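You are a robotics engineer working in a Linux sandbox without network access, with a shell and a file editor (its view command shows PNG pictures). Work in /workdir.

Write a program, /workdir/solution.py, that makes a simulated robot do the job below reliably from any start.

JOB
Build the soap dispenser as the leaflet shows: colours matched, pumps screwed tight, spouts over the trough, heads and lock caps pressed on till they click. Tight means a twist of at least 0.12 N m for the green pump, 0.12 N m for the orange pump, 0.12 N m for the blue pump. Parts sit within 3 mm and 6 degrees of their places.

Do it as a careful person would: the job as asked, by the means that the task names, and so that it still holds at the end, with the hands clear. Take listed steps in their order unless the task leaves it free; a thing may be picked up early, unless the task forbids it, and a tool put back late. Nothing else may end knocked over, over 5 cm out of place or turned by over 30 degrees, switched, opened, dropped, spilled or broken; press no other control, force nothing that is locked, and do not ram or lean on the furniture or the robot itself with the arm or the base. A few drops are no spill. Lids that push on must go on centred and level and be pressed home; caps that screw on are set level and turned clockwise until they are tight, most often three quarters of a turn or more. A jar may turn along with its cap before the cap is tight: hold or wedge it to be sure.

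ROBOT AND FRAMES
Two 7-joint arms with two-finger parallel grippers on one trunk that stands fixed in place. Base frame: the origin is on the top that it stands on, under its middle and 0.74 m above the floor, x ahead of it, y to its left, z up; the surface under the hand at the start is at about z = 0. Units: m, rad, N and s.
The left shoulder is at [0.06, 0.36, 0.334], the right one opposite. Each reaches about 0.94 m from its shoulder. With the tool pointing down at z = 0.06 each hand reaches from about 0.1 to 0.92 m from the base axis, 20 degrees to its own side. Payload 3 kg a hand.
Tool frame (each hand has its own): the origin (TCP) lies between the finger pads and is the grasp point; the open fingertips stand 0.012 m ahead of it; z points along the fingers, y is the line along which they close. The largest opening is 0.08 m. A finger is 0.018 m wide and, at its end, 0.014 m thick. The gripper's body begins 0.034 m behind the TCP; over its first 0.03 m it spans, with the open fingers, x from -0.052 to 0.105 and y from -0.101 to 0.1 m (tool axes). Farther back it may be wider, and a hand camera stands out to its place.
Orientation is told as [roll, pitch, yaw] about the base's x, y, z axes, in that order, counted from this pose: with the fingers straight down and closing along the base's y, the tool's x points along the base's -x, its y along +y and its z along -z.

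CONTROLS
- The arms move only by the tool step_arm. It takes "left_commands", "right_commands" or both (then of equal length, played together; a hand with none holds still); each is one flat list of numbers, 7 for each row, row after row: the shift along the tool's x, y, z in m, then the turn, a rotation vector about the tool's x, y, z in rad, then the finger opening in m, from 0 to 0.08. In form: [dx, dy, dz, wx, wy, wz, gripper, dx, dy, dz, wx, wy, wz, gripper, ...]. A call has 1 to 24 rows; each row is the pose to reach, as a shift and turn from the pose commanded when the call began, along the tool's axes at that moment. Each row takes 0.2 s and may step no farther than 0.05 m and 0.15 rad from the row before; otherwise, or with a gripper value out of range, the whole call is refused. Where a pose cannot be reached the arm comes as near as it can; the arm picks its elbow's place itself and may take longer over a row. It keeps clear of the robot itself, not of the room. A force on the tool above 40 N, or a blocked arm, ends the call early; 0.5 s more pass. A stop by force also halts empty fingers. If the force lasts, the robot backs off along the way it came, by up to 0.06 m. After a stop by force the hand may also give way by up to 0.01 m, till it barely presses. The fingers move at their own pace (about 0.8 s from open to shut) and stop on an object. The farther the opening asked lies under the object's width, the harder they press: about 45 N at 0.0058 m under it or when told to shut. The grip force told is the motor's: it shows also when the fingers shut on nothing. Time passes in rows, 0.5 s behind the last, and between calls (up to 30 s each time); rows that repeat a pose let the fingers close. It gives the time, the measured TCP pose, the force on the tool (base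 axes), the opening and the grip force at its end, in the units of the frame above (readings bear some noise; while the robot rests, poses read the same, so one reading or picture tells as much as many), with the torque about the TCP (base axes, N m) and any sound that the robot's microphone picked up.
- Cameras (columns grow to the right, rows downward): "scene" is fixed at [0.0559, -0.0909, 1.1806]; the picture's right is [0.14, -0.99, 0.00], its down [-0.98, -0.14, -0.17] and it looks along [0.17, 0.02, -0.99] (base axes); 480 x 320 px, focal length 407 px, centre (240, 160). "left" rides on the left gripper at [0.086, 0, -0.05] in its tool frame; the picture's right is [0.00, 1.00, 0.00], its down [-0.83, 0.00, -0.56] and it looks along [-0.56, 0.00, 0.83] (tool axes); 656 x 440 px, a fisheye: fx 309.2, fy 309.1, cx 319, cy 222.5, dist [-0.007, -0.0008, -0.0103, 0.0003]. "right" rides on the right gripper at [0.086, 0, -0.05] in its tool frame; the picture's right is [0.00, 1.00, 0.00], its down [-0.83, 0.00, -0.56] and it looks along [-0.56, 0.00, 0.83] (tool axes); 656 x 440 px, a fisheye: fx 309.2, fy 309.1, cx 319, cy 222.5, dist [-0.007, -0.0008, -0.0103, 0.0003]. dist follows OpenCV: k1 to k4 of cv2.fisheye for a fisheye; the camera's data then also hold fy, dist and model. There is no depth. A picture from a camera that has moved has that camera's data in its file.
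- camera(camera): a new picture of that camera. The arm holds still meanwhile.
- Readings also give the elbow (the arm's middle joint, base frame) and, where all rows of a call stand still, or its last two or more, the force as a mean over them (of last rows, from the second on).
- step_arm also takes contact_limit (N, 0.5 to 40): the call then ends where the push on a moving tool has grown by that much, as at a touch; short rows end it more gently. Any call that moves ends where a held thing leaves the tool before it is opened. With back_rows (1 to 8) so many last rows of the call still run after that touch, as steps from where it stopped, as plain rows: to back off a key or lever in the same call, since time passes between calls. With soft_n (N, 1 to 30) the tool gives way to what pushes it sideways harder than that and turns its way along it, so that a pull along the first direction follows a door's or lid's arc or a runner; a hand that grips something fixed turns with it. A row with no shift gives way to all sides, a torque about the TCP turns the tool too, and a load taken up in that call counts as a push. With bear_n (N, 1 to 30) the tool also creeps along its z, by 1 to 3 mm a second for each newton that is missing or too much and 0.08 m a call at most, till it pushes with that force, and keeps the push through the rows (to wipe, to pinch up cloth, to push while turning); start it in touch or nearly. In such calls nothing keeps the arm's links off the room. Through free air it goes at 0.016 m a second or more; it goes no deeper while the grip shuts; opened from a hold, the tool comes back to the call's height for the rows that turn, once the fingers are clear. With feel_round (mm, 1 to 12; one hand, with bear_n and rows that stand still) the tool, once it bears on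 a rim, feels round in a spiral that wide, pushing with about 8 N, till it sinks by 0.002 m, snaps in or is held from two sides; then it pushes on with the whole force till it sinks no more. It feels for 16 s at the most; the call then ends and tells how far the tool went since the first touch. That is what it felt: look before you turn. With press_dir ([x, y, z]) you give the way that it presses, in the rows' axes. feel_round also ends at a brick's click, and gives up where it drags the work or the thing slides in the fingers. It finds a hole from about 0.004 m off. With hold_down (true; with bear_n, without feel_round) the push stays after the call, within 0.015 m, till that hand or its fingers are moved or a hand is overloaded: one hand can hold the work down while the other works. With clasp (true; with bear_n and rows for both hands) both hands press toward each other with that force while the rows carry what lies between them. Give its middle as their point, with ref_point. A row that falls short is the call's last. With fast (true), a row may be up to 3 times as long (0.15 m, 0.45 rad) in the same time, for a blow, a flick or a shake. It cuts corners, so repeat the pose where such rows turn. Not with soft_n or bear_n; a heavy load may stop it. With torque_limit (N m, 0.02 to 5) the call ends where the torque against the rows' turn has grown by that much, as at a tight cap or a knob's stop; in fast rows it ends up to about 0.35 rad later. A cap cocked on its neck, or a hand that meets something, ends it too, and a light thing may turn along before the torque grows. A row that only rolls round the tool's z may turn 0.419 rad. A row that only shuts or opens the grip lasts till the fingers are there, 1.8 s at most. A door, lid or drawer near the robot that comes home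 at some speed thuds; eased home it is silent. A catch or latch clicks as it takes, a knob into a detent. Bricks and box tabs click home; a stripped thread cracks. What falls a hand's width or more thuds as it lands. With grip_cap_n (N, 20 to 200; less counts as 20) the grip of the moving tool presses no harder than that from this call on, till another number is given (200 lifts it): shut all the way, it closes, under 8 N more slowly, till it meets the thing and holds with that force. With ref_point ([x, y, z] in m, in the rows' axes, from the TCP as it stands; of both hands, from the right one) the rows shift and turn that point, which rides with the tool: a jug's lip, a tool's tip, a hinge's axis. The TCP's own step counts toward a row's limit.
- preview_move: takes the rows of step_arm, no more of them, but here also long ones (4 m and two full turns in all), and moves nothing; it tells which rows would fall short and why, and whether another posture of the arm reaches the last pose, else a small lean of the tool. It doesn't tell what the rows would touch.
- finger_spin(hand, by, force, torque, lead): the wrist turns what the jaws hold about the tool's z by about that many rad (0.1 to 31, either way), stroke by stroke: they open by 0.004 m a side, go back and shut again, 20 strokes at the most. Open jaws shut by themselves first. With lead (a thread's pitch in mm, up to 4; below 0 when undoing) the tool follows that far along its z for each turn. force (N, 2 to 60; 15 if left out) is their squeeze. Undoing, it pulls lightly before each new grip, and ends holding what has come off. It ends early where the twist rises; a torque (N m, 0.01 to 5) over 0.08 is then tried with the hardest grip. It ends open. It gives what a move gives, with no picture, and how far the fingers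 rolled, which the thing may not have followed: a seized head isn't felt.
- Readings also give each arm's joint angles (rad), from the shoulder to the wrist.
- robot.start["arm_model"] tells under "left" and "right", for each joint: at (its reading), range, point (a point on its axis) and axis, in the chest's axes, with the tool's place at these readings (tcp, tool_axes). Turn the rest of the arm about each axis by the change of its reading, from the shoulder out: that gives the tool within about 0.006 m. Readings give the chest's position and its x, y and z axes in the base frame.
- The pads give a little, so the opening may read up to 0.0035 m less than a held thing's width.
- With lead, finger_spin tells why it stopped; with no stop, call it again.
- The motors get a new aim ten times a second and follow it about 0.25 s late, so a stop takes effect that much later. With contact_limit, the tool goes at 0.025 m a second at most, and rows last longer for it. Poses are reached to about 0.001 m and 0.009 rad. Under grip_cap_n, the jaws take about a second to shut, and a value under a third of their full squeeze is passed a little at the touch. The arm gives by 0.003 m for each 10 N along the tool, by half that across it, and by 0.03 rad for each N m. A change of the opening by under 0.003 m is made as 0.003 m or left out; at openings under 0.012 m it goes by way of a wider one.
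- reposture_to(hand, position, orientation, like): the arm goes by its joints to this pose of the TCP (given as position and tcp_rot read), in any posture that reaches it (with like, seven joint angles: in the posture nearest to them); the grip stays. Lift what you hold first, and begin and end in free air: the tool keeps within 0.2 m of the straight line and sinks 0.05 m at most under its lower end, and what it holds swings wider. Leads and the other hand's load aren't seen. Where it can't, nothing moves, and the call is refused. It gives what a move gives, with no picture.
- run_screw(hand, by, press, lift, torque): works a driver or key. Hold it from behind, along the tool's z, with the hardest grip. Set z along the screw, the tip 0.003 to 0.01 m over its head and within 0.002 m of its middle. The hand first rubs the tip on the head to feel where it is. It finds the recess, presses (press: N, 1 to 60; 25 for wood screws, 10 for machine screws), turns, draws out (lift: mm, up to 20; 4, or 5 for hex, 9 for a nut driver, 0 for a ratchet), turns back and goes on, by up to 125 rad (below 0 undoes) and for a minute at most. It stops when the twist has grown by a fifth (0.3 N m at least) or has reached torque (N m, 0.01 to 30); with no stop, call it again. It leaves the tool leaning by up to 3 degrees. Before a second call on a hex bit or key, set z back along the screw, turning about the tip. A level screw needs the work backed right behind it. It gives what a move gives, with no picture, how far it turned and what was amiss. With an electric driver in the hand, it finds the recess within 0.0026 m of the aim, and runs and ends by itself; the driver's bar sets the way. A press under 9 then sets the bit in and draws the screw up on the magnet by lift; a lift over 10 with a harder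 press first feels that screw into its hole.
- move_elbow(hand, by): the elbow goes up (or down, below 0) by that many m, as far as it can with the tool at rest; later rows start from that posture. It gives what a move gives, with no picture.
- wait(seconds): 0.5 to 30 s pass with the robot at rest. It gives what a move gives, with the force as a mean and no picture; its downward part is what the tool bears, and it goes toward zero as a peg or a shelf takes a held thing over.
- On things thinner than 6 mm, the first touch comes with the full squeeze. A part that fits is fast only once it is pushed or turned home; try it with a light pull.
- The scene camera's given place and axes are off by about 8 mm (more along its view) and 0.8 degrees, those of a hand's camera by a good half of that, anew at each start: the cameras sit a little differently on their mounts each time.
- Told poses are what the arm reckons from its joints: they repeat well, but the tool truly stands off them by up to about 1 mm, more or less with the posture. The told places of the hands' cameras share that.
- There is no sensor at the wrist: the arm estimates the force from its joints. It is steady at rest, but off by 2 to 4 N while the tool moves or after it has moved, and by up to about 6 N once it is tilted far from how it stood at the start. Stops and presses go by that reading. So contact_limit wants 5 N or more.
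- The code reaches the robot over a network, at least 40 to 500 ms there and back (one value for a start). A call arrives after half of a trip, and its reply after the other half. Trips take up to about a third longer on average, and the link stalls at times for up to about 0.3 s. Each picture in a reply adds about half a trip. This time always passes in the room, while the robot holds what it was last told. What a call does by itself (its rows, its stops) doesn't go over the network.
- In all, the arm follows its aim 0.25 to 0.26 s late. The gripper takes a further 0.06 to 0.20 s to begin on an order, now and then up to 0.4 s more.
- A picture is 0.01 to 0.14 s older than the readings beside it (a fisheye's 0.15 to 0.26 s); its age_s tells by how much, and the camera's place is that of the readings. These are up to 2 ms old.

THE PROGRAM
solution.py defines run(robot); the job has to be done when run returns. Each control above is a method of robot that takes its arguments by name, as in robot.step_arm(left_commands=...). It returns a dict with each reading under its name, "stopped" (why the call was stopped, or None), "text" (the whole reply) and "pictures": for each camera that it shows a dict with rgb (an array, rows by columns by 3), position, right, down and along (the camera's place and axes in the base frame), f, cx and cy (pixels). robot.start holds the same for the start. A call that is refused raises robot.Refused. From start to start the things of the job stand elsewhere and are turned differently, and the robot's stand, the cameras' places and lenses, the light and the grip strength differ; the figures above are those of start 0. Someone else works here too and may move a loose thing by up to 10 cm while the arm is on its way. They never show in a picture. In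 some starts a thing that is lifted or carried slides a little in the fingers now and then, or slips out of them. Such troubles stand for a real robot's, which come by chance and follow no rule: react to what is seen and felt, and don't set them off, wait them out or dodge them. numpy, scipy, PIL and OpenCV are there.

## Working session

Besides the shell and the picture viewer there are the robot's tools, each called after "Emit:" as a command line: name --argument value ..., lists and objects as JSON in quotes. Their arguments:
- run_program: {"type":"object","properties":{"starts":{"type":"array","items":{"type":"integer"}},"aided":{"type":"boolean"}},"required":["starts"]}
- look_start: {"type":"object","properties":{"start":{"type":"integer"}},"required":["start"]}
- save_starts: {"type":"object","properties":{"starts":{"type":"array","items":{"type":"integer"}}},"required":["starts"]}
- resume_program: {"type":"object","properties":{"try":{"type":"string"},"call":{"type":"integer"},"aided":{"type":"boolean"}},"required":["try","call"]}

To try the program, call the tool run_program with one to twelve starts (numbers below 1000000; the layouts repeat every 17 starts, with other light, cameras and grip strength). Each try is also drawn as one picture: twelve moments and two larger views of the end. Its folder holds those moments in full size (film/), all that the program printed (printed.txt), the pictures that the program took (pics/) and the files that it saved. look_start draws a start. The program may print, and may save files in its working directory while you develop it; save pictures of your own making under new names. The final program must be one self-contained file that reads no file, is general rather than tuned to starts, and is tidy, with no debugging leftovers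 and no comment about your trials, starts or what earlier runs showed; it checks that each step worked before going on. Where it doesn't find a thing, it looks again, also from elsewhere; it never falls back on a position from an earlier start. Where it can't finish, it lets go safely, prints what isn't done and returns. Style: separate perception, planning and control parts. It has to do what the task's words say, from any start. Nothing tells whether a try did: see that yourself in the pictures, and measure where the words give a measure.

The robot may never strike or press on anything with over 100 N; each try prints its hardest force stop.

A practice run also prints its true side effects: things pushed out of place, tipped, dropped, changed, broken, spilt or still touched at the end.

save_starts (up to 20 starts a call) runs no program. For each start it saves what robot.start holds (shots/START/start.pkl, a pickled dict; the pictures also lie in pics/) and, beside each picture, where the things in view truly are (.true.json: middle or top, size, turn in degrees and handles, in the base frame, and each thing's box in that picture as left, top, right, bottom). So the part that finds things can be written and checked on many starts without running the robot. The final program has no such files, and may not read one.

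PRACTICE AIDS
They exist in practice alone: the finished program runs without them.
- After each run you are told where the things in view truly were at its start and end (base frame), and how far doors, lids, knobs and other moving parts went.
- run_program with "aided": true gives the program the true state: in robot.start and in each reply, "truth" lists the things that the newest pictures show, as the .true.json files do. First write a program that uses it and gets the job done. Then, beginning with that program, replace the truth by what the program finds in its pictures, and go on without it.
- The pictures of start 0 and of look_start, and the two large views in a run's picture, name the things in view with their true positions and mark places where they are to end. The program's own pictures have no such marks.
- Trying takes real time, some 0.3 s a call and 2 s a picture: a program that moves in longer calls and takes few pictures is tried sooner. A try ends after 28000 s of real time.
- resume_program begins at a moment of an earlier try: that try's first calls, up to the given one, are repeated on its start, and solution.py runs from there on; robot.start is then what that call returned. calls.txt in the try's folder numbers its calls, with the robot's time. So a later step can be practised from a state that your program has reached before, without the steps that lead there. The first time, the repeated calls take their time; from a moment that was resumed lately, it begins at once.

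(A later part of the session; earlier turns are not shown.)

```bash
cd /workdir && cat src/a_geom.py src/b_shape.py src/c_arm.py src/d_kit.py
```

```text
"""Builds the three-bottle soap dispenser of the leaflet with two arms and their hand cameras.

Parts of the program: geometry, shapes of the kit, perception, planning, control, and the job itself.
All lengths are in metres, all poses are 4 x 4 matrices in the base frame unless said otherwise.
"""
import functools
import itertools
import math
from dataclasses import dataclass, field, replace

import cv2
import numpy as np
from scipy import ndimage
from scipy.sparse import csgraph
from scipy.spatial.transform import Rotation

HANDS = ("left", "right")
OTHER = {"left": "right", "right": "left"}
COLOURS = ("green", "orange", "blue")
MM = 0.001


# ======================================================================================
# Geometry
# ======================================================================================

def pose(shift=(0, 0, 0), turn=(0, 0, 0)):
    """Pose from a shift and a rotation vector."""
    matrix = np.eye(4)
    matrix[:3, :3] = cv2.Rodrigues(np.array(turn, float))[0]
    matrix[:3, 3] = shift
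    return matrix


def planar(x=0.0, y=0.0, z=0.0, yaw=0.0):
    return pose((x, y, z), (0, 0, yaw))


def inverse(matrix):
    result = np.eye(4)
    result[:3, :3] = matrix[:3, :3].T
    result[:3, 3] = -matrix[:3, :3].T @ matrix[:3, 3]
    return result


def apply(matrix, points):
    return np.asarray(points) @ matrix[:3, :3].T + matrix[:3, 3]


def shifted(matrix, shift):
    result = matrix.copy()
    result[:3, 3] += shift
    return result


def raised(matrix, height):
    return shifted(matrix, (0, 0, height))


def turn_of(matrix):
    return Rotation.from_matrix(matrix[:3, :3]).as_rotvec()


def yaw_of(matrix):
    return math.atan2(matrix[1, 0], matrix[0, 0])


def tilt_of(matrix):
    return math.acos(min(1.0, matrix[2, 2]))


def wrap(angle, period=2 * math.pi):
    return (angle + period / 2) % period - period / 2


def distance(a, b):
    return float(np.linalg.norm(a[:3, 3] - b[:3, 3]))


def angle_between(a, b):
    return math.acos(max(-1.0, min(1.0, (np.sum(a[:3, :3] * b[:3, :3]) - 1) / 2)))


def between(a, b, shares):
    """The poses that lie the given shares of the straight way from a to b."""
    turn, shift = turn_of(inverse(a) @ b), b[:3, 3] - a[:3, 3]
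    return [shifted(a @ pose(turn=share * turn), share * shift) for share in shares]


def unit(vectors):
    return vectors / (np.linalg.norm(vectors, axis=-1, keepdims=True) + 1e-12)


TOOL_DOWN = pose(turn=(0, math.pi, 0))


class Boxes:
    """A batch of oriented boxes."""

    def __init__(self, poses, halves):
        self.poses = np.asarray(poses, float)
        self.halves = np.broadcast_to(halves, self.poses.shape[:-2] + (3,))

    @classmethod
    def spanning(cls, spans):
        """Boxes along the axes, each given by its ranges in x, y and z."""
        spans = np.array(spans, float).reshape(-1, 3, 2)
        poses = np.tile(np.eye(4), (len(spans), 1, 1))
        poses[:, :3, 3] = spans.mean(2)
        return cls(poses, np.ptp(spans, axis=2) / 2)

    @classmethod
    def joined(cls, batches):
        return cls(np.concatenate([batch.poses for batch in batches]),
                   np.concatenate([batch.halves for batch in batches]))

    def __getitem__(self, index):
        return Boxes(self.poses[index], self.halves[index])

    def at(self, poses):
        """The boxes carried to a pose, or to each of many."""
        return Boxes(poses[..., None, :, :] @ self.poses, self.halves)

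    def grown(self, margin):
        return Boxes(self.poses, self.halves + margin)

    def corners(self):
        local = np.array(list(itertools.product((-1, 1), repeat=3))) * self.halves[:, None]
        return local @ self.poses[:, :3, :3].swapaxes(1, 2) + self.poses[:, None, :3, 3]

    def bounds(self):
        reach = (np.abs(self.poses[..., :3, :3]) @ self.halves[..., None])[..., 0]
        return self.poses[..., :3, 3] - reach, self.poses[..., :3, 3] + reach

    def gaps_to_points(self, points):
        """Distance of each point from each box; the boxes are on the last axis."""
        local = (points[..., None, :, :] - self.poses[..., None, :3, 3]) @ self.poses[..., :3, :3]
        return np.linalg.norm(np.maximum(np.abs(local) - self.halves[..., None, :], 0), axis=-1).swapaxes(-1, -2)

    def gaps_to(self, others, enough):
        """Least gap between each of these boxes and the others, by separating axes; capped at enough."""
        mine = Boxes(self.poses.reshape(-1, 4, 4), self.halves.reshape(-1, 3))
        (low, high), (other_low, other_high) = mine.bounds(), others.bounds()
        near = np.flatnonzero(np.all((other_low < high.max(0) + enough) & (other_high > low.min(0) - enough), 1))
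        i, j = np.nonzero(np.all((other_low[near] < high[:, None] + enough)
                                 & (other_high[near] > low[:, None] - enough), 2))
        a, b = mine[i], others[near[j]]
        axes_a, axes_b = a.poses[:, :3, :3], b.poses[:, :3, :3]
        crossed = np.cross(axes_a[..., None], axes_b[:, :, None], axis=1).reshape(-1, 3, 9)
        axes = unit(np.concatenate([axes_a, axes_b, crossed], 2).swapaxes(1, 2))
        apart = (np.abs(axes @ (b.poses[:, :3, 3:] - a.poses[:, :3, 3:]))
                 - np.abs(axes @ axes_a) @ a.halves[..., None] - np.abs(axes @ axes_b) @ b.halves[..., None])[..., 0]
        gaps = np.full(len(low), enough, float)
        np.minimum.at(gaps, i, np.where(np.linalg.norm(axes, axis=2) > 0.5, apart, -1).max(1, initial=-1))
        return gaps.reshape(self.poses.shape[:-2])

    def depths(self, eye, rays):
        """How far each ray runs from the eye to the first box, and whether it comes in through a top face."""
        axes = self.poses[:, :3, :3]
        start = np.einsum("bij,bi->bj", axes, eye - self.poses[:, :3, 3])[:, :, None]
        pace = 1 / (axes.swapaxes(1, 2) @ rays.T + 1e-12)
        middle, half = -start * pace, self.halves[:, :, None] * np.abs(pace)
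        enter = middle - half
        near = enter.max(1)
        return near, (middle + half).min(1), enter[:, 2] >= near


class Shape:
    """A rigid thing of boxes and upright cylinders, with the edges that show in a picture. Built in millimetres."""

    def __init__(self, spacing=2.0):
        self.spacing = spacing * MM
        self.spans = []
        self.cylinders = []
        self.holes = []
        self.plain = []
        self.points = np.zeros((0, 3))
        self.tangents = np.zeros((0, 3))

    def _add(self, points, tangents):
        self.points = np.vstack([self.points, points])
        self.tangents = np.vstack([self.tangents, tangents])

    def line(self, a, b):
        a, b = MM * np.array(a), MM * np.array(b)
        count = max(3, round(np.linalg.norm(b - a) / self.spacing))
        share = (np.arange(count)[:, None] + 1) / (count + 1)
        self._add(a + share * (b - a), np.tile(unit(b - a), (count, 1)))

    def circle(self, x, y, z, radius):
        count = max(16, round(2 * math.pi * radius * MM / self.spacing))
        angles = np.arange(count) * 2 * math.pi / count
        cos, sin, zero = np.cos(angles), np.sin(angles), np.zeros(count)
        self._add(MM * np.c_[x + radius * cos, y + radius * sin, zero + z], np.c_[-sin, cos, zero])

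    def rectangle(self, x, y, z, length, width):
        corners = [(x + i * length / 2, y + j * width / 2, z) for i, j in ((1, 1), (-1, 1), (-1, -1), (1, -1))]
        for a, b in zip(corners, corners[1:] + corners[:1]):
            self.line(a, b)
        return corners

    def solid(self, x, y, low, high, length, width):
        self.spans.append(MM * np.array([(x - length / 2, x + length / 2), (y - width / 2, y + width / 2), (low, high)]))
        return self

    def box(self, x, y, low, high, length, width):
        for a, b in zip(self.rectangle(x, y, low, length, width), self.rectangle(x, y, high, length, width)):
            self.line(a, b)
        return self.solid(x, y, low, high, length, width)

    def frame(self, x, y, low, high, length, width, wall):
        """Four walls round an opening of the given length and width."""
        for side in (-1, 1):
            self.solid(x + side * (length + wall) / 2, y, low, high, wall, width + 2 * wall)
            self.solid(x, y + side * (width + wall) / 2, low, high, length, wall)
        self.rectangle(x, y, high, length, width)
        self.rectangle(x, y, high, length + 2 * wall, width + 2 * wall)
        return self

    def cylinder(self, x, y, low, high, radius, foot=True, plain=False):
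        """An upright cylinder; a plain one does not have the colour of the thing."""
        self.cylinders.append(MM * np.array([x, y, radius, low, high]))
        self.plain.append(plain)
        for z in (low, high)[not foot:]:
            self.circle(x, y, z, radius)
        return self

    def hole(self, x, y, low, high, radius):
        self.holes.append(MM * np.array([x, y, radius, low]))
        self.circle(x, y, high, radius)
        return self

    def boxes(self):
        return Boxes.spanning(self.spans)

    def hull(self):
        """Boxes that cover the whole thing."""
        return Boxes.spanning(self.spans + [((x - r, x + r), (y - r, y + r), (low, high))
                                            for x, y, r, low, high in self.cylinders])

    def outline(self):
        """One box round the whole thing."""
        low, high = self.hull.bounds()
        return Boxes.spanning(np.c_[low.min(0), high.max(0)])

    def edges(self, eye):
        """Edge points and their tangents as seen from eye, the flanks of the cylinders included."""
        points, tangents = [self.points], [self.tangents]
        for x, y, radius, low, high in self.cylinders:
            away = math.hypot(eye[0] - x, eye[1] - y)
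            if away > 1.3 * radius:
                count = max(1, round((high - low) / self.spacing))
                heights = low + (np.arange(count) + 0.5) * (high - low) / count
                for side in (-1, 1):
                    angle = math.atan2(eye[1] - y, eye[0] - x) + side * math.acos(radius / away)
                    foot = (x + radius * math.cos(angle), y + radius * math.sin(angle))
                    points.append(np.c_[np.tile(foot, (count, 1)), heights])
                    tangents.append(np.tile((0.0, 0.0, 1.0), (count, 1)))
        return np.vstack(points), np.vstack(tangents)

    def cast(self, eye, rays):
        """Depth of the first surface that each ray meets, whether it faces up and whether it has the thing's colour."""
        def within_circle(x, y, radius):
            dx, dy = eye[0] - x, eye[1] - y
            a = rays[:, 0] ** 2 + rays[:, 1] ** 2 + 1e-12
            b = dx * rays[:, 0] + dy * rays[:, 1]
            square = b * b - a * (dx * dx + dy * dy - radius * radius)
            root = np.sqrt(np.maximum(square, 0))
            return np.where(square > 0, (-b - root) / a, np.inf), np.where(square > 0, (-b + root) / a, -np.inf)

        def at_height(z):
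            return (z - eye[2]) / (rays[:, 2] + 1e-12)

        crossings = [self.boxes.depths(eye, rays)]
        for x, y, radius, low, high in self.cylinders:
            enter, leave = within_circle(x, y, radius)
            first, last = np.sort([at_height(low), at_height(high)], axis=0)
            crossings.append((np.maximum(enter, first), np.minimum(leave, last), first >= enter))
        near, far, on_top = (np.vstack(column) for column in zip(*crossings))
        for x, y, radius, low in self.holes:
            enter, leave = within_circle(x, y, radius)
            leave = np.minimum(leave, np.where(at_height(low) > 0, at_height(low), np.inf))
            inside = (enter < near) & (near < leave)
            near, on_top = np.where(inside, leave, near), on_top & ~inside
        near = np.where((near < far) & (near > 0), near, np.inf)
        first, each = near.argmin(0), np.arange(len(rays))
        hit = np.isfinite(near[first, each])
        return near[first, each], hit & on_top[first, each], hit & ~np.array([False] * len(self.spans) + self.plain)[first]
# ======================================================================================
# Arm kinematics
# ======================================================================================

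class Arm:
    """Kinematics of one seven-joint arm. Postures are arrays whose last axis holds the joint angles."""

    OFFSETS = (0, 0, 0, 0.0825, -0.0825, 0, 0.088)
    LENGTHS = (0.333, 0, 0.316, 0, 0.384, 0, 0)
    TWISTS = (0, -1, 1, 1, -1, 1, 1)
    READING_RANGE = np.array([(-2.862, -1.728, -2.862, 0.105, -2.862, -0.576, -3.647),
                              (2.862, 1.728, 2.862, 3.037, 2.862, 3.124, 2.077)])
    TOOL = planar(z=0.207, yaw=0.75 * math.pi)
    ZERO = np.array([0, 0, 0, 0, 0, math.pi, math.pi / 4])

    def __init__(self, hand):
        self.hand = hand
        self.side = 1 if hand == "left" else -1
        self.base = planar(0.06, 0.36 * self.side, 0.001)
        self.signs = np.array([-self.side, 1, -self.side, -1, -self.side, -1, -self.side])
        self.low, self.high = np.sort(self.from_readings(self.READING_RANGE), axis=0)
        self.links = [pose((a, 0, 0), (twist * math.pi / 2, 0, 0)) @ planar(z=d)
                      for a, d, twist in zip(self.OFFSETS, self.LENGTHS, self.TWISTS)]

    def from_readings(self, readings):
        return self.signs * readings + self.ZERO

    def to_readings(self, posture):
        return self.signs * (posture - self.ZERO)

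    def _joint(self, index, angles):
        turn = np.zeros(np.shape(angles) + (4, 4))
        turn[..., 0, 0] = turn[..., 1, 1] = np.cos(angles)
        turn[..., 1, 0] = np.sin(angles)
        turn[..., 0, 1] = -turn[..., 1, 0]
        turn[..., 2, 2] = turn[..., 3, 3] = 1
        return self.links[index] @ turn

    def frames(self, postures):
        """Poses of the base, the seven links and the tool."""
        frames = [np.broadcast_to(self.base, postures.shape[:-1] + (4, 4))]
        for index in range(7):
            frames.append(frames[-1] @ self._joint(index, postures[..., index]))
        return np.stack(frames + [frames[-1] @ self.TOOL], -3)

    def tool(self, postures):
        return self.frames(postures)[..., -1, :, :]

    def slack(self, postures):
        """Distance of the joints from their nearest limit."""
        return np.minimum(postures - self.low, self.high - postures).min(-1)

    def postures(self, tool, samples=120):
        """A spread of all postures that reach the tool pose, in closed form for each angle of the last joint."""
        q7 = np.linspace(self.low[6], self.high[6], samples)
        wrist = inverse(self.base) @ tool @ inverse(self.TOOL) @ np.linalg.inv(self._joint(6, q7))
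        shoulder = np.einsum("nij,ni->nj", wrist[:, :3, :3], (0, 0, self.LENGTHS[0]) - wrist[:, :3, 3])
        offset, upper, lower = self.OFFSETS[3], self.LENGTHS[2], self.LENGTHS[4]
        a, b = math.hypot(upper, offset), math.hypot(lower, offset)
        with np.errstate(invalid="ignore"):
            q4 = (np.arccos((a * a + b * b - np.sum(shoulder ** 2, 1)) / (2 * a * b)) - math.pi
                  - math.atan2(offset, upper) - math.atan2(offset, lower))
            across = offset - offset * np.cos(q4) - upper * np.sin(q4)
            along = -lower + offset * np.sin(q4) - upper * np.cos(q4)
            spread = np.arccos(along / np.hypot(shoulder[:, 0], shoulder[:, 1]))
        found = []
        for sign in (-1, 1):
            q6 = (np.arctan2(shoulder[:, 0], shoulder[:, 1]) + sign * spread) % (2 * math.pi)
            forward = shoulder[:, 0] * np.cos(q6) - shoulder[:, 1] * np.sin(q6)
            q5 = np.arctan2(shoulder[:, 2] / across, forward / across)
            forearm = self._joint(3, q4) @ self._joint(4, q5) @ self._joint(5, q6)
            turn = wrist[:, :3, :3] @ forearm[:, :3, :3].transpose(0, 2, 1)
            for flip in (-1, 1):
                q1 = np.arctan2(flip * turn[:, 1, 2], flip * turn[:, 0, 2])
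                q2 = flip * np.arccos(np.clip(turn[:, 2, 2], -1, 1))
                q3 = np.arctan2(flip * turn[:, 2, 1], -flip * turn[:, 2, 0])
                found.append(np.c_[q1, q2, q3, q4, q5, q6, q7])
        found = np.vstack(found)
        return found[self.slack(found) > 0]

    def jacobian(self, frames):
        axes, points = frames[..., 1:8, :3, 2], frames[..., 1:8, :3, 3]
        swing = np.cross(axes, frames[..., 8:, :3, 3] - points)
        return np.concatenate([swing, axes], -1).swapaxes(-1, -2)

    def follow(self, postures, tool):
        """The nearest postures that reach a tool pose close by, and which of them got there."""
        for _ in range(5):
            frames = self.frames(postures)
            now = frames[..., -1, :, :]
            error = np.concatenate([tool[:3, 3] - now[..., :3, 3],
                                    np.cross(now[..., :3, :3], tool[:3, :3], axis=-2).sum(-1) / 2], -1)
            if np.abs(error).max() < 1e-5:
                break
            jacobian = self.jacobian(frames)
            square = jacobian @ jacobian.swapaxes(-1, -2) + 1e-5 * np.eye(6)
            postures = postures + (jacobian.swapaxes(-1, -2) @ np.linalg.solve(square, error[..., None]))[..., 0]
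        return postures, np.abs(error).max(-1) < 1e-3


ARMS = {hand: Arm(hand) for hand in HANDS}
# ======================================================================================
# The kit: shapes, grips and seats
# ======================================================================================

FINGER_AHEAD = 0.012
FINGER_HALF_WIDTH = 0.009
WIDEST = 0.08
TILTS = np.radians([0, 12, -12, 24, -24, 36, -36, 47, -47])
ROUGH = 4.0

PALM = Boxes.spanning(MM * np.array([
    ((-22, 22), (-103, 102), (-110, -34)), ((-32, 32), (-45, 45), (-126, -90)), ((-52, -20), (-17, 17), (-80, -45)),
    ((68, 106), (-17, 17), (-80, -42)), ((20, 70), (-8, 8), (-95, -62)), ((-22, 22), (-90, -40), (-145, -100))]))


def fingers(opening):
    """Boxes round the two fingers in the tool's frame, from the tips to the knuckles."""
    steps = ((9, 0, 14.5, -7, 12), (10, 0, 20, -16, -7), (11, 0, 27, -34, -16))
    return Boxes.spanning([((-half * MM, half * MM), (side * (opening / 2 + inner * MM), side * (opening / 2 + outer * MM)),
                            (back * MM, front * MM)) for side in (-1, 1) for half, inner, outer, back, front in steps])


@dataclass(eq=False)
class Grip:
    """A way to hold a part."""
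    tool: np.ndarray    # the tool's pose in the part's frame
    width: float        # between the pads
    cost: float
    drag: float         # the hand comes down that far to one side, and the closing fingers draw the part over

    @property
    def rough(self):
        """Good enough to bring the part out into the open, but not to fit it."""
        return self.cost >= ROUGH

    @property
    def open(self):
        return min(WIDEST, max(self.width + 2 * abs(self.drag) + 0.01, 0.014))


def grips(tips, width, yaws, cost=0.0, xs=(0,), y=0.0, drags=(0,)):
    """Grips from above at each tilt, with the lowest corner of the fingers at the height tips. In mm and degrees."""
    def height(tilt):
        return tips * MM + FINGER_AHEAD * math.cos(tilt) + FINGER_HALF_WIDTH * abs(math.sin(tilt))

    return [Grip(planar(x * MM, y * MM, height(tilt), math.radians(yaw)) @ TOOL_DOWN @ pose(turn=(0, tilt, 0)),
                 width * MM, cost + 1.5 * abs(tilt), drag * MM) for x in xs for drag in drags for yaw in yaws for tilt in TILTS]


@dataclass(eq=False)
class Kind:
    """What is known of a kind of thing beforehand."""
    name: str
    shape: Shape
    turns: int = 2           # it looks the same after this share of a full turn
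    grips: tuple = ()
    entry: float = 0.0       # how far it goes down into or over its seat
    proud: float = 0.0       # how far it stands over its seat before it is pressed or screwed home
    lift: float = 0.004      # how far it has to rise to come free of where it is kept
    level: float = 0.0       # height in mm at which its outline from above is sought
    sure: float = 0.45       # support from which its fit is believed
    matte: bool = True       # its upward faces are brighter than its walls
    tint: str = "grey"       # of a thing without a colour of its own
    rests: tuple = (np.eye(4),)   # ways in which it may rest, over a point of the table
    twins: tuple = (0.0,)    # turns after which its outline from above may be mistaken for itself

    @property
    def symmetries(self):
        return [planar(yaw=2 * math.pi * step / self.turns) for step in range(self.turns)]


BAYS = dict(zip(COLOURS, (-66, 0, 66)))
POSTS = (-113, 113)
DECK, FLOOR, POCKET_Y, SLOT_Y, RECESS_Y = 8.5, 10.2, 26.8, -9.5, -36.6
SHOULDER, NECK_TOP, BAR_THICKNESS = 82.3, 102.4, 6.0
ROUND = 24


def resting(height, roll=0):
    return pose((0, 0, height * MM), (math.radians(roll), 0, 0))


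def stand_shape():
    shape = Shape(4.0).box(0, 0, 0, DECK, 253, 121.2).frame(0, RECESS_Y, DECK, 13.9, 193.2, 34.6, 2.2)
    for x in BAYS.values():
        shape.frame(x, POCKET_Y, DECK, 29.6, 47.6, 47.6, 3.1).frame(x, SLOT_Y, DECK, 19.5, 45.5, 5, 3.3)
    for x in POSTS:
        shape.cylinder(x, POCKET_Y, DECK, 106.6, 3.6, foot=False, plain=True)
    return shape


def bar_shape():
    shape = Shape(3.0).box(0, 0, 0, BAR_THICKNESS, 248.3, 46.2)
    for x, radius in [(x, 12.5) for x in BAYS.values()] + [(x, 4.1) for x in POSTS]:
        shape.hole(x, 0, -50, BAR_THICKNESS, radius)
    return shape


STAND = Kind("stand", stand_shape(), turns=1, level=6, twins=(0, math.pi))
PLATE = Kind("name plate", Shape(1.5).box(0, 0, 0.3, 32.3, 43.4, 4), entry=0.0107, lift=0.008, level=27,
             grips=grips(22.8, 4, [0]) + grips(22.8, 4, [0], 1, xs=(-14, 14)) + grips(22.8, 44, [90], 2))
TROUGH = Kind("trough", Shape(3.0).frame(0, 0, 0, 16.9, 184.6, 26.5, 2.85).solid(0, 0, 0, 2, 185, 27), entry=0.005, level=9,
              grips=grips(6.5, 2.7, [0, 180], y=-14.65) + grips(6.5, 2.7, [0, 180], 1, xs=(-45, 45), y=-14.65)
              + grips(6.5, 2.7, [90], 2, xs=(-93.65, 93.65)) + grips(6.5, 32, [0], ROUGH, xs=(0, -45, 45, -80, 80)))
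BOTTLE = Kind("bottle", Shape().box(0, 0, 0, SHOULDER, 44.6, 44.6).cylinder(0, 0, SHOULDER, NECK_TOP, 11.6)
              .hole(0, 0, 10, NECK_TOP, 8.7), turns=4, entry=0.0208, level=42, twins=(0, 0.5, -0.5),
              grips=grips(62, 46, [0]) + grips(85, 23.2, [0, 22, 45, 68], ROUGH))
BAR = Kind("lock bar", bar_shape(), entry=0.0202, level=3, rests=(resting(0), resting(12)),
           grips=grips(1, 46, [0]) + grips(1, 46, [0], ROUGH, xs=(0, -45, 45), drags=(0, -13, 13)))
CAP = Kind("lock cap", Shape(1.2).cylinder(0, 0, 0, 16, 9.5).cylinder(0, 0, 16, 19.8, 6.6, foot=False, plain=True),
           turns=ROUND, entry=0.0105, proud=0.002, level=18, sure=0.6, matte=False,
           grips=grips(3, 19, [0]) + grips(8, 19, [0], ROUGH) + grips(6, 19, [0], ROUGH + 0.5, drags=(-25, 25)))
PUMP = Kind("pump", Shape(1.5).cylinder(0, 0, 0, 19, 16).cylinder(0, 0, 19, 25, 7.3)
            .cylinder(0, 0, 25, 36.5, 3.5, plain=True).cylinder(0, 0, -66, 0, 2.6, plain=True),
            turns=ROUND, entry=0.08, proud=0.0065, lift=0.068, level=9, rests=(resting(90),), grips=grips(3, 32, [0]))
HEAD = Kind("pump head", Shape(1.5).cylinder(0, 0, 0, 14, 10.3).cylinder(0, 0, 14, 19.5, 11.5)
            .box(0, -30.5, 13.2, 19.3, 6.6, 41), turns=1, entry=0.0115, proud=0.005, lift=0.01, level=15,
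            rests=(resting(0), resting(8), resting(7.5, 22)),
            grips=grips(3, 23, [90, -90]) + grips(9, 23, [90, -90], 0.6) + grips(6, 23, [65, 115, -65, -115], 1.2)
            + grips(9, 62.5, [0, 180], ROUGH, y=-19.75) + grips(9, 6.6, [90, -90], ROUGH + 0.5, y=-30)
            + grips(6, 23, [90, -90], ROUGH + 0.5, drags=(-23, 23)))

HOLDER_SLOTS = [planar(x, 0, 0.006) for x in (-0.07, 0, 0.07)]
HOLDER = Kind("plate holder", Shape(3.0).box(0, 0, 0, 13, 201, 40), level=9, tint="wood")
RACK = Kind("pump rack", Shape(3.0).box(0, 0, 82, 90, 210, 52).box(0, 0, 0, 7, 210, 72)
            .solid(-101, 0, 7, 82, 8, 52).solid(101, 0, 7, 82, 8, 52), level=45, tint="wood")
CRADLE = Kind("bar rest", Shape().solid(0, 0, 0, 6, 200, 30).solid(-93, 0, 0, 12, 14, 72).solid(93, 0, 0, 12, 14, 72))
BOARD = Kind("head board", Shape(3.0).box(0, 0, 0, 8, 200, 40).solid(-70, 0, 8, 16, 6, 6).solid(0, 0, 8, 16, 6, 6)
             .solid(70, 0, 8, 16, 6, 6), level=6, tint="wood")
LEAFLET = Kind("leaflet", Shape(8.0).box(0, 153, -1, 0, 420, 306).solid(0, 158, -100, -8, 410, 286), turns=1, matte=False,
               rests=(resting(0, 62),))


@dataclass(eq=False)
class Thing:
    """One thing on the table, what it rests on, and for a part of the kit its seat in the stand's frame."""
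    kind: Kind
    colour: str = ""
    seat: np.ndarray = None
    pose: np.ndarray = None
    on: "Thing" = None
    in_hand: bool = False
    fast: bool = False                          # pressed home or screwed tight
    failed: set = field(default_factory=set)    # the hands and grips with which it could not be taken

    def __str__(self):
        return f"{self.colour} {self.kind.name}".strip()

    @property
    def seated(self):
        return self.on is not None and self.on.kind is STAND

    @property
    def tint(self):
        return self.colour or self.kind.tint

    @property
    def loose(self):
        return self.pose is not None and not self.seated and not self.in_hand

    @property
    def done(self):
        return self.seated and (self.fast or not self.kind.proud)

    @property
    def hull(self):
        return self.kind.shape.hull.at(self.pose)


def kit():
    """The parts in the leaflet's order."""
    def part(kind, x, y, z, colour=""):
        return Thing(kind, colour, planar(x * MM, y * MM, z * MM))

    def one_in_each_bay(kind, y, z):
        return [part(kind, x, y, z, colour) for colour, x in BAYS.items()]

    bar_top = FLOOR + SHOULDER + BAR_THICKNESS
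    return (one_in_each_bay(PLATE, SLOT_Y, FLOOR) + [part(TROUGH, 0, RECESS_Y, FLOOR)]
            + one_in_each_bay(BOTTLE, POCKET_Y, FLOOR) + [part(BAR, 0, POCKET_Y, FLOOR + SHOULDER)]
            + [part(CAP, x, POCKET_Y, bar_top + 0.3) for x in POSTS]
            + one_in_each_bay(PUMP, POCKET_Y, bar_top + 1.8) + one_in_each_bay(HEAD, POCKET_Y, bar_top + 28.5))


class World:
    """Everything that is known about the table, the things on it and the two arms."""

    def __init__(self):
        self.parts = kit()
        self.fixtures = [Thing(kind) for kind in (STAND, LEAFLET, RACK, HOLDER, BOARD, CRADLE)]
        self.stand, self.leaflet, self.rack, self.holder, self.board, self.cradle = self.fixtures
        self.table = None
        self.room = None
        self.postures = {}

    @property
    def things(self):
        return [thing for thing in self.fixtures + self.parts if thing.pose is not None and not thing.in_hand]

    def besides(self, *things):
        return [thing for thing in self.things if thing not in things]

    @property
    def seated(self):
        return [part for part in self.parts if part.seated]

    def of_kind(self, kind):
        return [thing for thing in self.fixtures + self.parts if thing.kind is kind]

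    def part(self, kind, colour=""):
        return next(part for part in self.of_kind(kind) if part.colour == colour)

    def goal(self, part):
        return self.stand.pose @ part.seat

    def move(self, thing, place):
        """Moves a thing, and with it whatever rests on it."""
        for rider in self.parts:
            if rider.on is thing and thing.pose is not None:
                rider.pose = place @ inverse(thing.pose) @ rider.pose
        thing.pose = place
```

```bash
cd /workdir && cat src/e_view.py
```

```text
# ======================================================================================
# Perception: pictures and the fit of shapes to their edges
# ======================================================================================

# Logarithms of red and of blue over green, counted from those of the table top.
TINTS = {"table": (0, 0), "green": (-0.22, -0.35), "orange": (0.52, -0.66), "blue": (-0.34, 0.4),
         "wood": (0.26, -0.16), "grey": (0.11, 0.09)}
CLASSES = [*TINTS, "glare"]


def likeness(tints, name):
    """From 0 to 1: how much nearer the tints lie to the named one than to any other."""
    away = {key: np.hypot(tints[..., 0] - red, tints[..., 1] - blue) for key, (red, blue) in TINTS.items()}
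    own = away.pop(name)
    other = np.min(list(away.values()), 0)
    return np.clip(0.5 + (other - own) / (other + own), 0, 1)


@dataclass
class Camera:
    """What is learnt about a hand camera: its pose in the tool's frame and the tint in which it shows the table."""
    mount: np.ndarray
    table_tint: np.ndarray


class View:
    """One picture of a hand camera, with the state of the robot and the boxes round its load at that moment."""

    def __init__(self, picture, tool, opening, camera, balls, load=None):
        self.size = np.array(picture["rgb"].shape[1::-1])
        self.focal = np.array([picture["f"], picture.get("fy", picture["f"])])
        self.centre = np.array([picture["cx"], picture["cy"]])
        self.distortion = picture["dist"]
        self.tool, self.camera, self.balls = tool, camera, balls
        self.hand = Boxes.joined([fingers(opening).grown(1.5 * MM), PALM[:1]])
        self.loaded_hand = Boxes.joined([self.hand, load.grown(MM)]) if load else self.hand
        rgb = picture["rgb"].astype(np.float32) + 4
        self.image = cv2.GaussianBlur(16 * np.sqrt(rgb), (0, 0), 0.6)
        logs = np.log(cv2.GaussianBlur(rgb, (0, 0), 0.8))
        self.raw_tint = logs[..., ::2] - logs[..., 1:2]
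        usual = cv2.medianBlur(cv2.cvtColor(picture["rgb"], cv2.COLOR_RGB2GRAY), 71)
        usual = np.log(np.maximum(usual, np.percentile(usual, 75), dtype=np.float32) + 4)
        self.glare = np.clip((logs[..., 1] - usual - 0.15) / 0.15, 0, 1)

    @property
    def pose(self):
        return self.tool @ self.camera.mount

    def likeness(self, pixels, name):
        """From 0 to 1: how well the pixels agree with a colour. Glare washes out any colour."""
        return np.maximum(likeness(sample(self.raw_tint, pixels) - self.camera.table_tint, name), 0.6 * sample(self.glare, pixels))

    def pixels(self, rays):
        """Where directions in the camera's frame lie in the fisheye picture."""
        radius = np.hypot(rays[..., 0], rays[..., 1]) + 1e-12
        angle = np.arctan2(radius, rays[..., 2])
        bent = angle * np.polyval([*self.distortion[::-1], 1], np.minimum(angle, 1.3) ** 2)
        return rays[..., :2] * (bent / radius)[..., None] * self.focal + self.centre

    def project(self, points):
        return self.pixels(apply(inverse(self.pose), points))

    def within(self, pixels, border=4):
        return ((np.linalg.norm(pixels - self.centre, axis=-1) < 1.03 * self.focal[0] - border)
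                & np.all((pixels > border) & (pixels < self.size - 1 - border), -1))

    def hidden(self, points, scenery=(), of_load=False):
        """Which points lie behind the robot or behind one of the things."""
        eye = self.pose[:3, 3]
        rays, depth = unit(points - eye), np.linalg.norm(points - eye, axis=1)
        near, far, _ = (self.hand if of_load else self.loaded_hand).at(self.tool).depths(eye, rays)
        hidden = np.any((near < far) & (near > 0) & (near < depth), 0)
        centres, radii = self.balls[:, :3] - eye, self.balls[:, 3]
        along = rays @ centres.T
        hidden |= np.any((along > radii) & (along < depth[:, None]) & (np.sum(centres ** 2, 1) - along ** 2 < radii ** 2), 1)
        for thing in scenery:
            near, far, _ = thing.kind.shape.outline.at(thing.pose).depths(eye, rays)
            crossing = np.flatnonzero((near[0] < np.minimum(far[0], depth)) & ~hidden)
            if len(crossing):
                local = inverse(thing.pose)
                first = thing.kind.shape.cast(apply(local, eye), rays[crossing] @ local[:3, :3].T)[0]
                hidden[crossing] = first < depth[crossing] - 1.5 * MM
        return hidden

    def clear(self):
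        """Mask of the pixels that show the room and not the robot or the rim of the lens."""
        pixels = 4.0 * np.stack(np.meshgrid(*map(np.arange, self.size // 4)), -1) + 1.5
        bent = (pixels - self.centre) / self.focal
        angle = np.linalg.norm(bent, axis=-1, keepdims=True)
        rays = np.concatenate([unit(bent) * np.sin(angle), np.cos(angle)], -1)
        clear = self.within(pixels) & ~self.hidden(apply(self.pose, 3 * rays.reshape(-1, 3))).reshape(pixels.shape[:2])
        return cv2.resize(ndimage.binary_erosion(clear).astype(np.float32), tuple(self.size))

    def classes(self):
        """Each clear pixel's share in each of the tints, from 0 to 255."""
        tints = self.raw_tint - self.camera.table_tint
        shares = {name: likeness(tints, name) for name in TINTS}
        shares["glare"] = shares["table"] * self.glare
        shares["table"] -= shares["glare"]
        shares = np.stack([shares[name] for name in CLASSES], -1)
        return (255 * self.clear[..., None] * shares / shares.sum(-1, keepdims=True)).astype(np.uint8)


def sample(image, pixels):
    flat = pixels.reshape(-1, 2).astype(np.float32)
    rows = np.resize(flat, (len(flat) // 1024 + 1, 1024, 2))
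    values = cv2.remap(image, rows, None, cv2.INTER_LINEAR).reshape((-1,) + image.shape[2:])
    return values[:len(flat)].reshape(pixels.shape[:-1] + image.shape[2:])


class EdgeScan:
    """The picture's contrast across each visible edge point of a thing, over a range of pixels to both sides."""

    STEP = 0.5
    FAINT = 1.5

    def __init__(self, thing, place, view, scenery, reach):
        self.view = view
        shape, pixel = thing.kind.shape, 1 / view.focal[0]
        to_camera = inverse(view.pose) @ place
        eye = inverse(to_camera)[:3, 3]
        points, tangents = shape.edges(eye)
        depth, rays = np.linalg.norm(points - eye, axis=1), unit(points - eye)
        across = np.cross(rays, tangents)
        shown = (np.linalg.norm(across, axis=1) > 0.25) & view.within(view.pixels(apply(to_camera, points)))
        across = unit(across)
        depths, upward, coloured = np.swapaxes([shape.cast(eye, rays + side * pixel * across) for side in (1, -1)], 0, 1)
        outline = np.isinf(depths).any(0)
        beyond = np.minimum(depths, 9) - depth
        slant = 2 * MM + 0.012 * np.sqrt(depth)
        shown &= (beyond.min(0) > -slant) & (np.abs(beyond).min(0) < slant)
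        shown &= (upward[0] != upward[1]) | (coloured[0] != coloured[1]) | (np.abs(beyond[0] - beyond[1]) > slant)
        for side in (-1, 1):
            beside = points[shown] + side * 2 * pixel * (across * depth[:, None])[shown]
            shown[shown] = ~view.hidden(apply(place, beside), scenery, thing.in_hand)
        brighter = np.where(upward[0] != upward[1], upward[0] - upward[1], np.sign(beyond[1] - beyond[0]) * upward[0])
        brighter = (brighter * thing.kind.matte * ~outline * coloured.all(0))[shown, None]

        self.points = apply(place, points[shown])
        self.pull = (across / (depth * pixel)[:, None])[shown] @ place[:3, :3].T
        steps = np.arange(-math.ceil(reach) - 3, math.ceil(reach) + 3.1, self.STEP)
        self.offsets = steps[4:-4]
        rays, across = (vectors[shown] @ to_camera[:3, :3].T for vectors in (rays, across))
        lines = rays[:, None] + pixel * steps[:, None] * across[:, None]
        along = pixel * np.cross(across, rays)[:, None]
        profile = np.mean([sample(view.image, view.pixels(lines + shift * along)) for shift in (-1.5, 0, 1.5)], 0)
        slope = profile[:, 5:-3] - profile[:, 3:-5]
        self.contrast = np.where(brighter != 0, np.maximum(0, slope.sum(2) * brighter / math.sqrt(3)),
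                                 np.linalg.norm(slope, axis=2))
        self.trust = np.ones_like(self.contrast)
        if thing.colour:
            alike = view.likeness(view.pixels(lines), thing.colour)
            for seen, wanted in zip((alike[:, 8:], alike[:, :-8]), coloured[:, shown, None]):
                self.trust *= np.where(wanted, 0.05 + 0.95 * seen, 1 - 0.8 * seen)

    def jacobian(self, pivot):
        """Pixels that each edge point moves across its edge for a small shift and turn in the pivot's frame."""
        points, pull = apply(inverse(pivot), self.points), self.pull @ pivot[:3, :3]
        return np.c_[pull, np.cross(points, pull)]

    def score(self, moves, blur):
        """Contrast under the edges for each column of moves."""
        soft = self.trust * np.sqrt(np.maximum(self.contrast - self.FAINT, 0))
        soft = ndimage.gaussian_filter1d(soft, blur / self.STEP, axis=1)
        index = np.clip(np.round((moves - self.offsets[0]) / self.STEP).astype(int), 0, len(self.offsets) - 1)
        return np.take_along_axis(soft, index, 1).sum(0)

    def peaks(self, expected, window):
        """Offset of the likeliest edge near the expected one at each point, and its weight."""
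        before, here, after = self.contrast[:, :-2], self.contrast[:, 1:-1], self.contrast[:, 2:]
        nearness = np.exp(-0.5 * ((self.offsets[1:-1] - expected[:, None]) / window) ** 2)
        merit = (here >= after) & (here > before) & (here > self.FAINT)
        merit = merit * np.minimum(here, 15 + 0.2 * here) * nearness * self.trust[:, 1:-1]
        best, each = merit.argmax(1), np.arange(len(merit))
        a, b, c = before[each, best], here[each, best], after[each, best]
        offset = self.offsets[1 + best] + 0.5 * self.STEP * (a - c) / np.minimum(a - 2 * b + c, -1e-6)
        return offset, np.minimum(b / 8, 1) * self.trust[each, 1 + best] * (merit[each, best] > 0)


@dataclass
class Fit:
    pose: np.ndarray
    support: float   # share of the visible edge points that lie on an edge of the pictures
    count: int       # number of visible edge points


def spread(x=0.0, y=0.0, z=0.0, roll=0.0, pitch=0.0, yaw=0.0):
    """How far a pose may be off, in millimetres and degrees."""
    return np.r_[MM * np.array([x, y, z]), np.radians([roll, pitch, yaw])]


def settle(scans, jacobian, move, drift, window):
    """Robust least squares for the move (in units of its spread) that lays the edges on those of the pictures."""
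    cuts = np.cumsum([len(scan.points) for scan in scans])[:-1]
    found = [scan.peaks(expected, window) for scan, expected in zip(scans, np.split(jacobian @ move, cuts))]
    offsets, strength = (np.concatenate(column) for column in zip(*found))
    for _ in range(6):
        weights = strength / (1 + ((offsets - jacobian @ move) / (0.15 + 0.25 * window)) ** 2)
        weighted = jacobian.T * weights
        move = np.linalg.solve(weighted @ jacobian + np.eye(len(move)), weighted @ offsets - drift)
    return move, (strength > 0.15) & (np.abs(offsets - jacobian @ move) < 0.9)


def search(scans, jacobians, reach):
    """The move (in units of its spread) with the most contrast under the edges: at random, then axis by axis."""
    def best_of(moves, blur):
        scores = sum(scan.score(jacobian @ moves, max(0.7, blur)) for scan, jacobian in zip(scans, jacobians))
        return moves[:, np.argmax(scores - 0.15 * np.sum(moves ** 2, 0))]

    trials = np.c_[np.zeros(6), np.random.default_rng(0).normal(size=(6, 1200))]
    move = best_of(trials, reach / 15)
    move = best_of(move[:, None] + 0.3 * trials, reach / 40)
    for axis in (0, 1, 2, 3, 4, 5) * 2:
        moves = np.tile(move[:, None], 122)
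        moves[axis, 1:] = np.linspace(-3, 3, 121)
        move = best_of(moves, 0.7)
    return move


def support_of(agreed, pulls):
    """The share of edge points that agree, where those that fix the thing lengthwise count as much as those across."""
    weights = unit(pulls)[:, :2] ** 2
    shares = (agreed @ weights + 3 * agreed.mean()) / (weights.sum(0) + 3)
    return float(np.sqrt(shares.prod()))


def scan_group(thing, place, riders, views, scenery, reach):
    """Edge scans of a thing at the place and of the things that ride on it."""
    group = [replace(thing, pose=place)] + [replace(rider, pose=place @ inverse(thing.pose) @ rider.pose) for rider in riders]
    return [EdgeScan(member, member.pose, view, [other for other in [*scenery, *group] if other is not member], reach)
            for member in group for view in views]


def fit(thing, guess, views, play, scenery=(), pivot=None, riders=()):
    """Pose of a thing near the guess that best explains the views. The play is told in the pivot's frame."""
    pivot = guess if pivot is None else pivot
    drift, place = np.zeros(6), guess
    for stage, window in enumerate((2.0, 1.6, 1.1)):
        scans = scan_group(thing, place, riders, views, scenery, 4)
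        jacobians = [scan.jacobian(pivot) * play for scan in scans]
        jacobian, move = np.vstack(jacobians), np.zeros(6)
        if len(jacobian) < 12:
            return Fit(guess, 0.0, 0)
        reach = min(60, 2.8 * np.linalg.norm(jacobian, axis=1).max())
        if stage == 0 and reach > 4:
            scans = scan_group(thing, place, riders, views, scenery, reach)
            move = search(scans, jacobians, reach)
        move, agreed = settle(scans, jacobian, move, drift, window)
        drift += move
        place = pivot @ pose(*np.split(drift * play, 2)) @ inverse(pivot) @ guess
    return Fit(place, support_of(agreed, np.vstack([scan.pull for scan in scans]) @ pivot[:3, :3]), len(agreed))


def calibrate(thing, guess, views, scenery):
    """The true mount of the views' camera, found together with the pose of a thing that they all show."""
    camera = views[0].camera
    play = np.r_[spread(6, 6, 1.5, 0.3, 0.3, 2), spread(5, 5, 10, 0.7, 0.7, 0.7)]
    told, drift, place = camera.mount, np.zeros(12), guess
    alone = [fit(thing, guess, [view], spread(6, 6, 7, 0.7, 0.7, 1.5), scenery) for view in views]
    for stage, window in enumerate((3.0, 2.2, 1.6, 1.1, 1.1)):
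        scans = [EdgeScan(thing, place, view, scenery, 30 if stage == 0 else 5) for view in views]
        jacobians = [np.c_[scan.jacobian(guess), -scan.jacobian(scan.view.pose)] * play for scan in scans]
        jacobian, move = np.vstack(jacobians), np.zeros(12)
        if stage == 0:
            steps = [inverse(guess) @ found.pose for found in alone]
            seen = np.concatenate([scan.jacobian(guess) @ np.r_[step[:3, 3], turn_of(step)] for scan, step in zip(scans, steps)])
            for _ in range(8):
                weighted = jacobian.T / (1 + (seen - jacobian @ move) ** 2)
                move = np.linalg.solve(weighted @ jacobian + np.eye(12), weighted @ seen)
        move, agreed = settle(scans, jacobian, move, drift, window)
        drift += move
        steps = np.split(drift * play, 4)
        place = guess @ pose(*steps[:2])
        camera.mount = told @ pose(*steps[2:])
    mount, camera.mount = camera.mount, told
    return Fit(place, float(agreed.mean()), len(agreed)), mount
```

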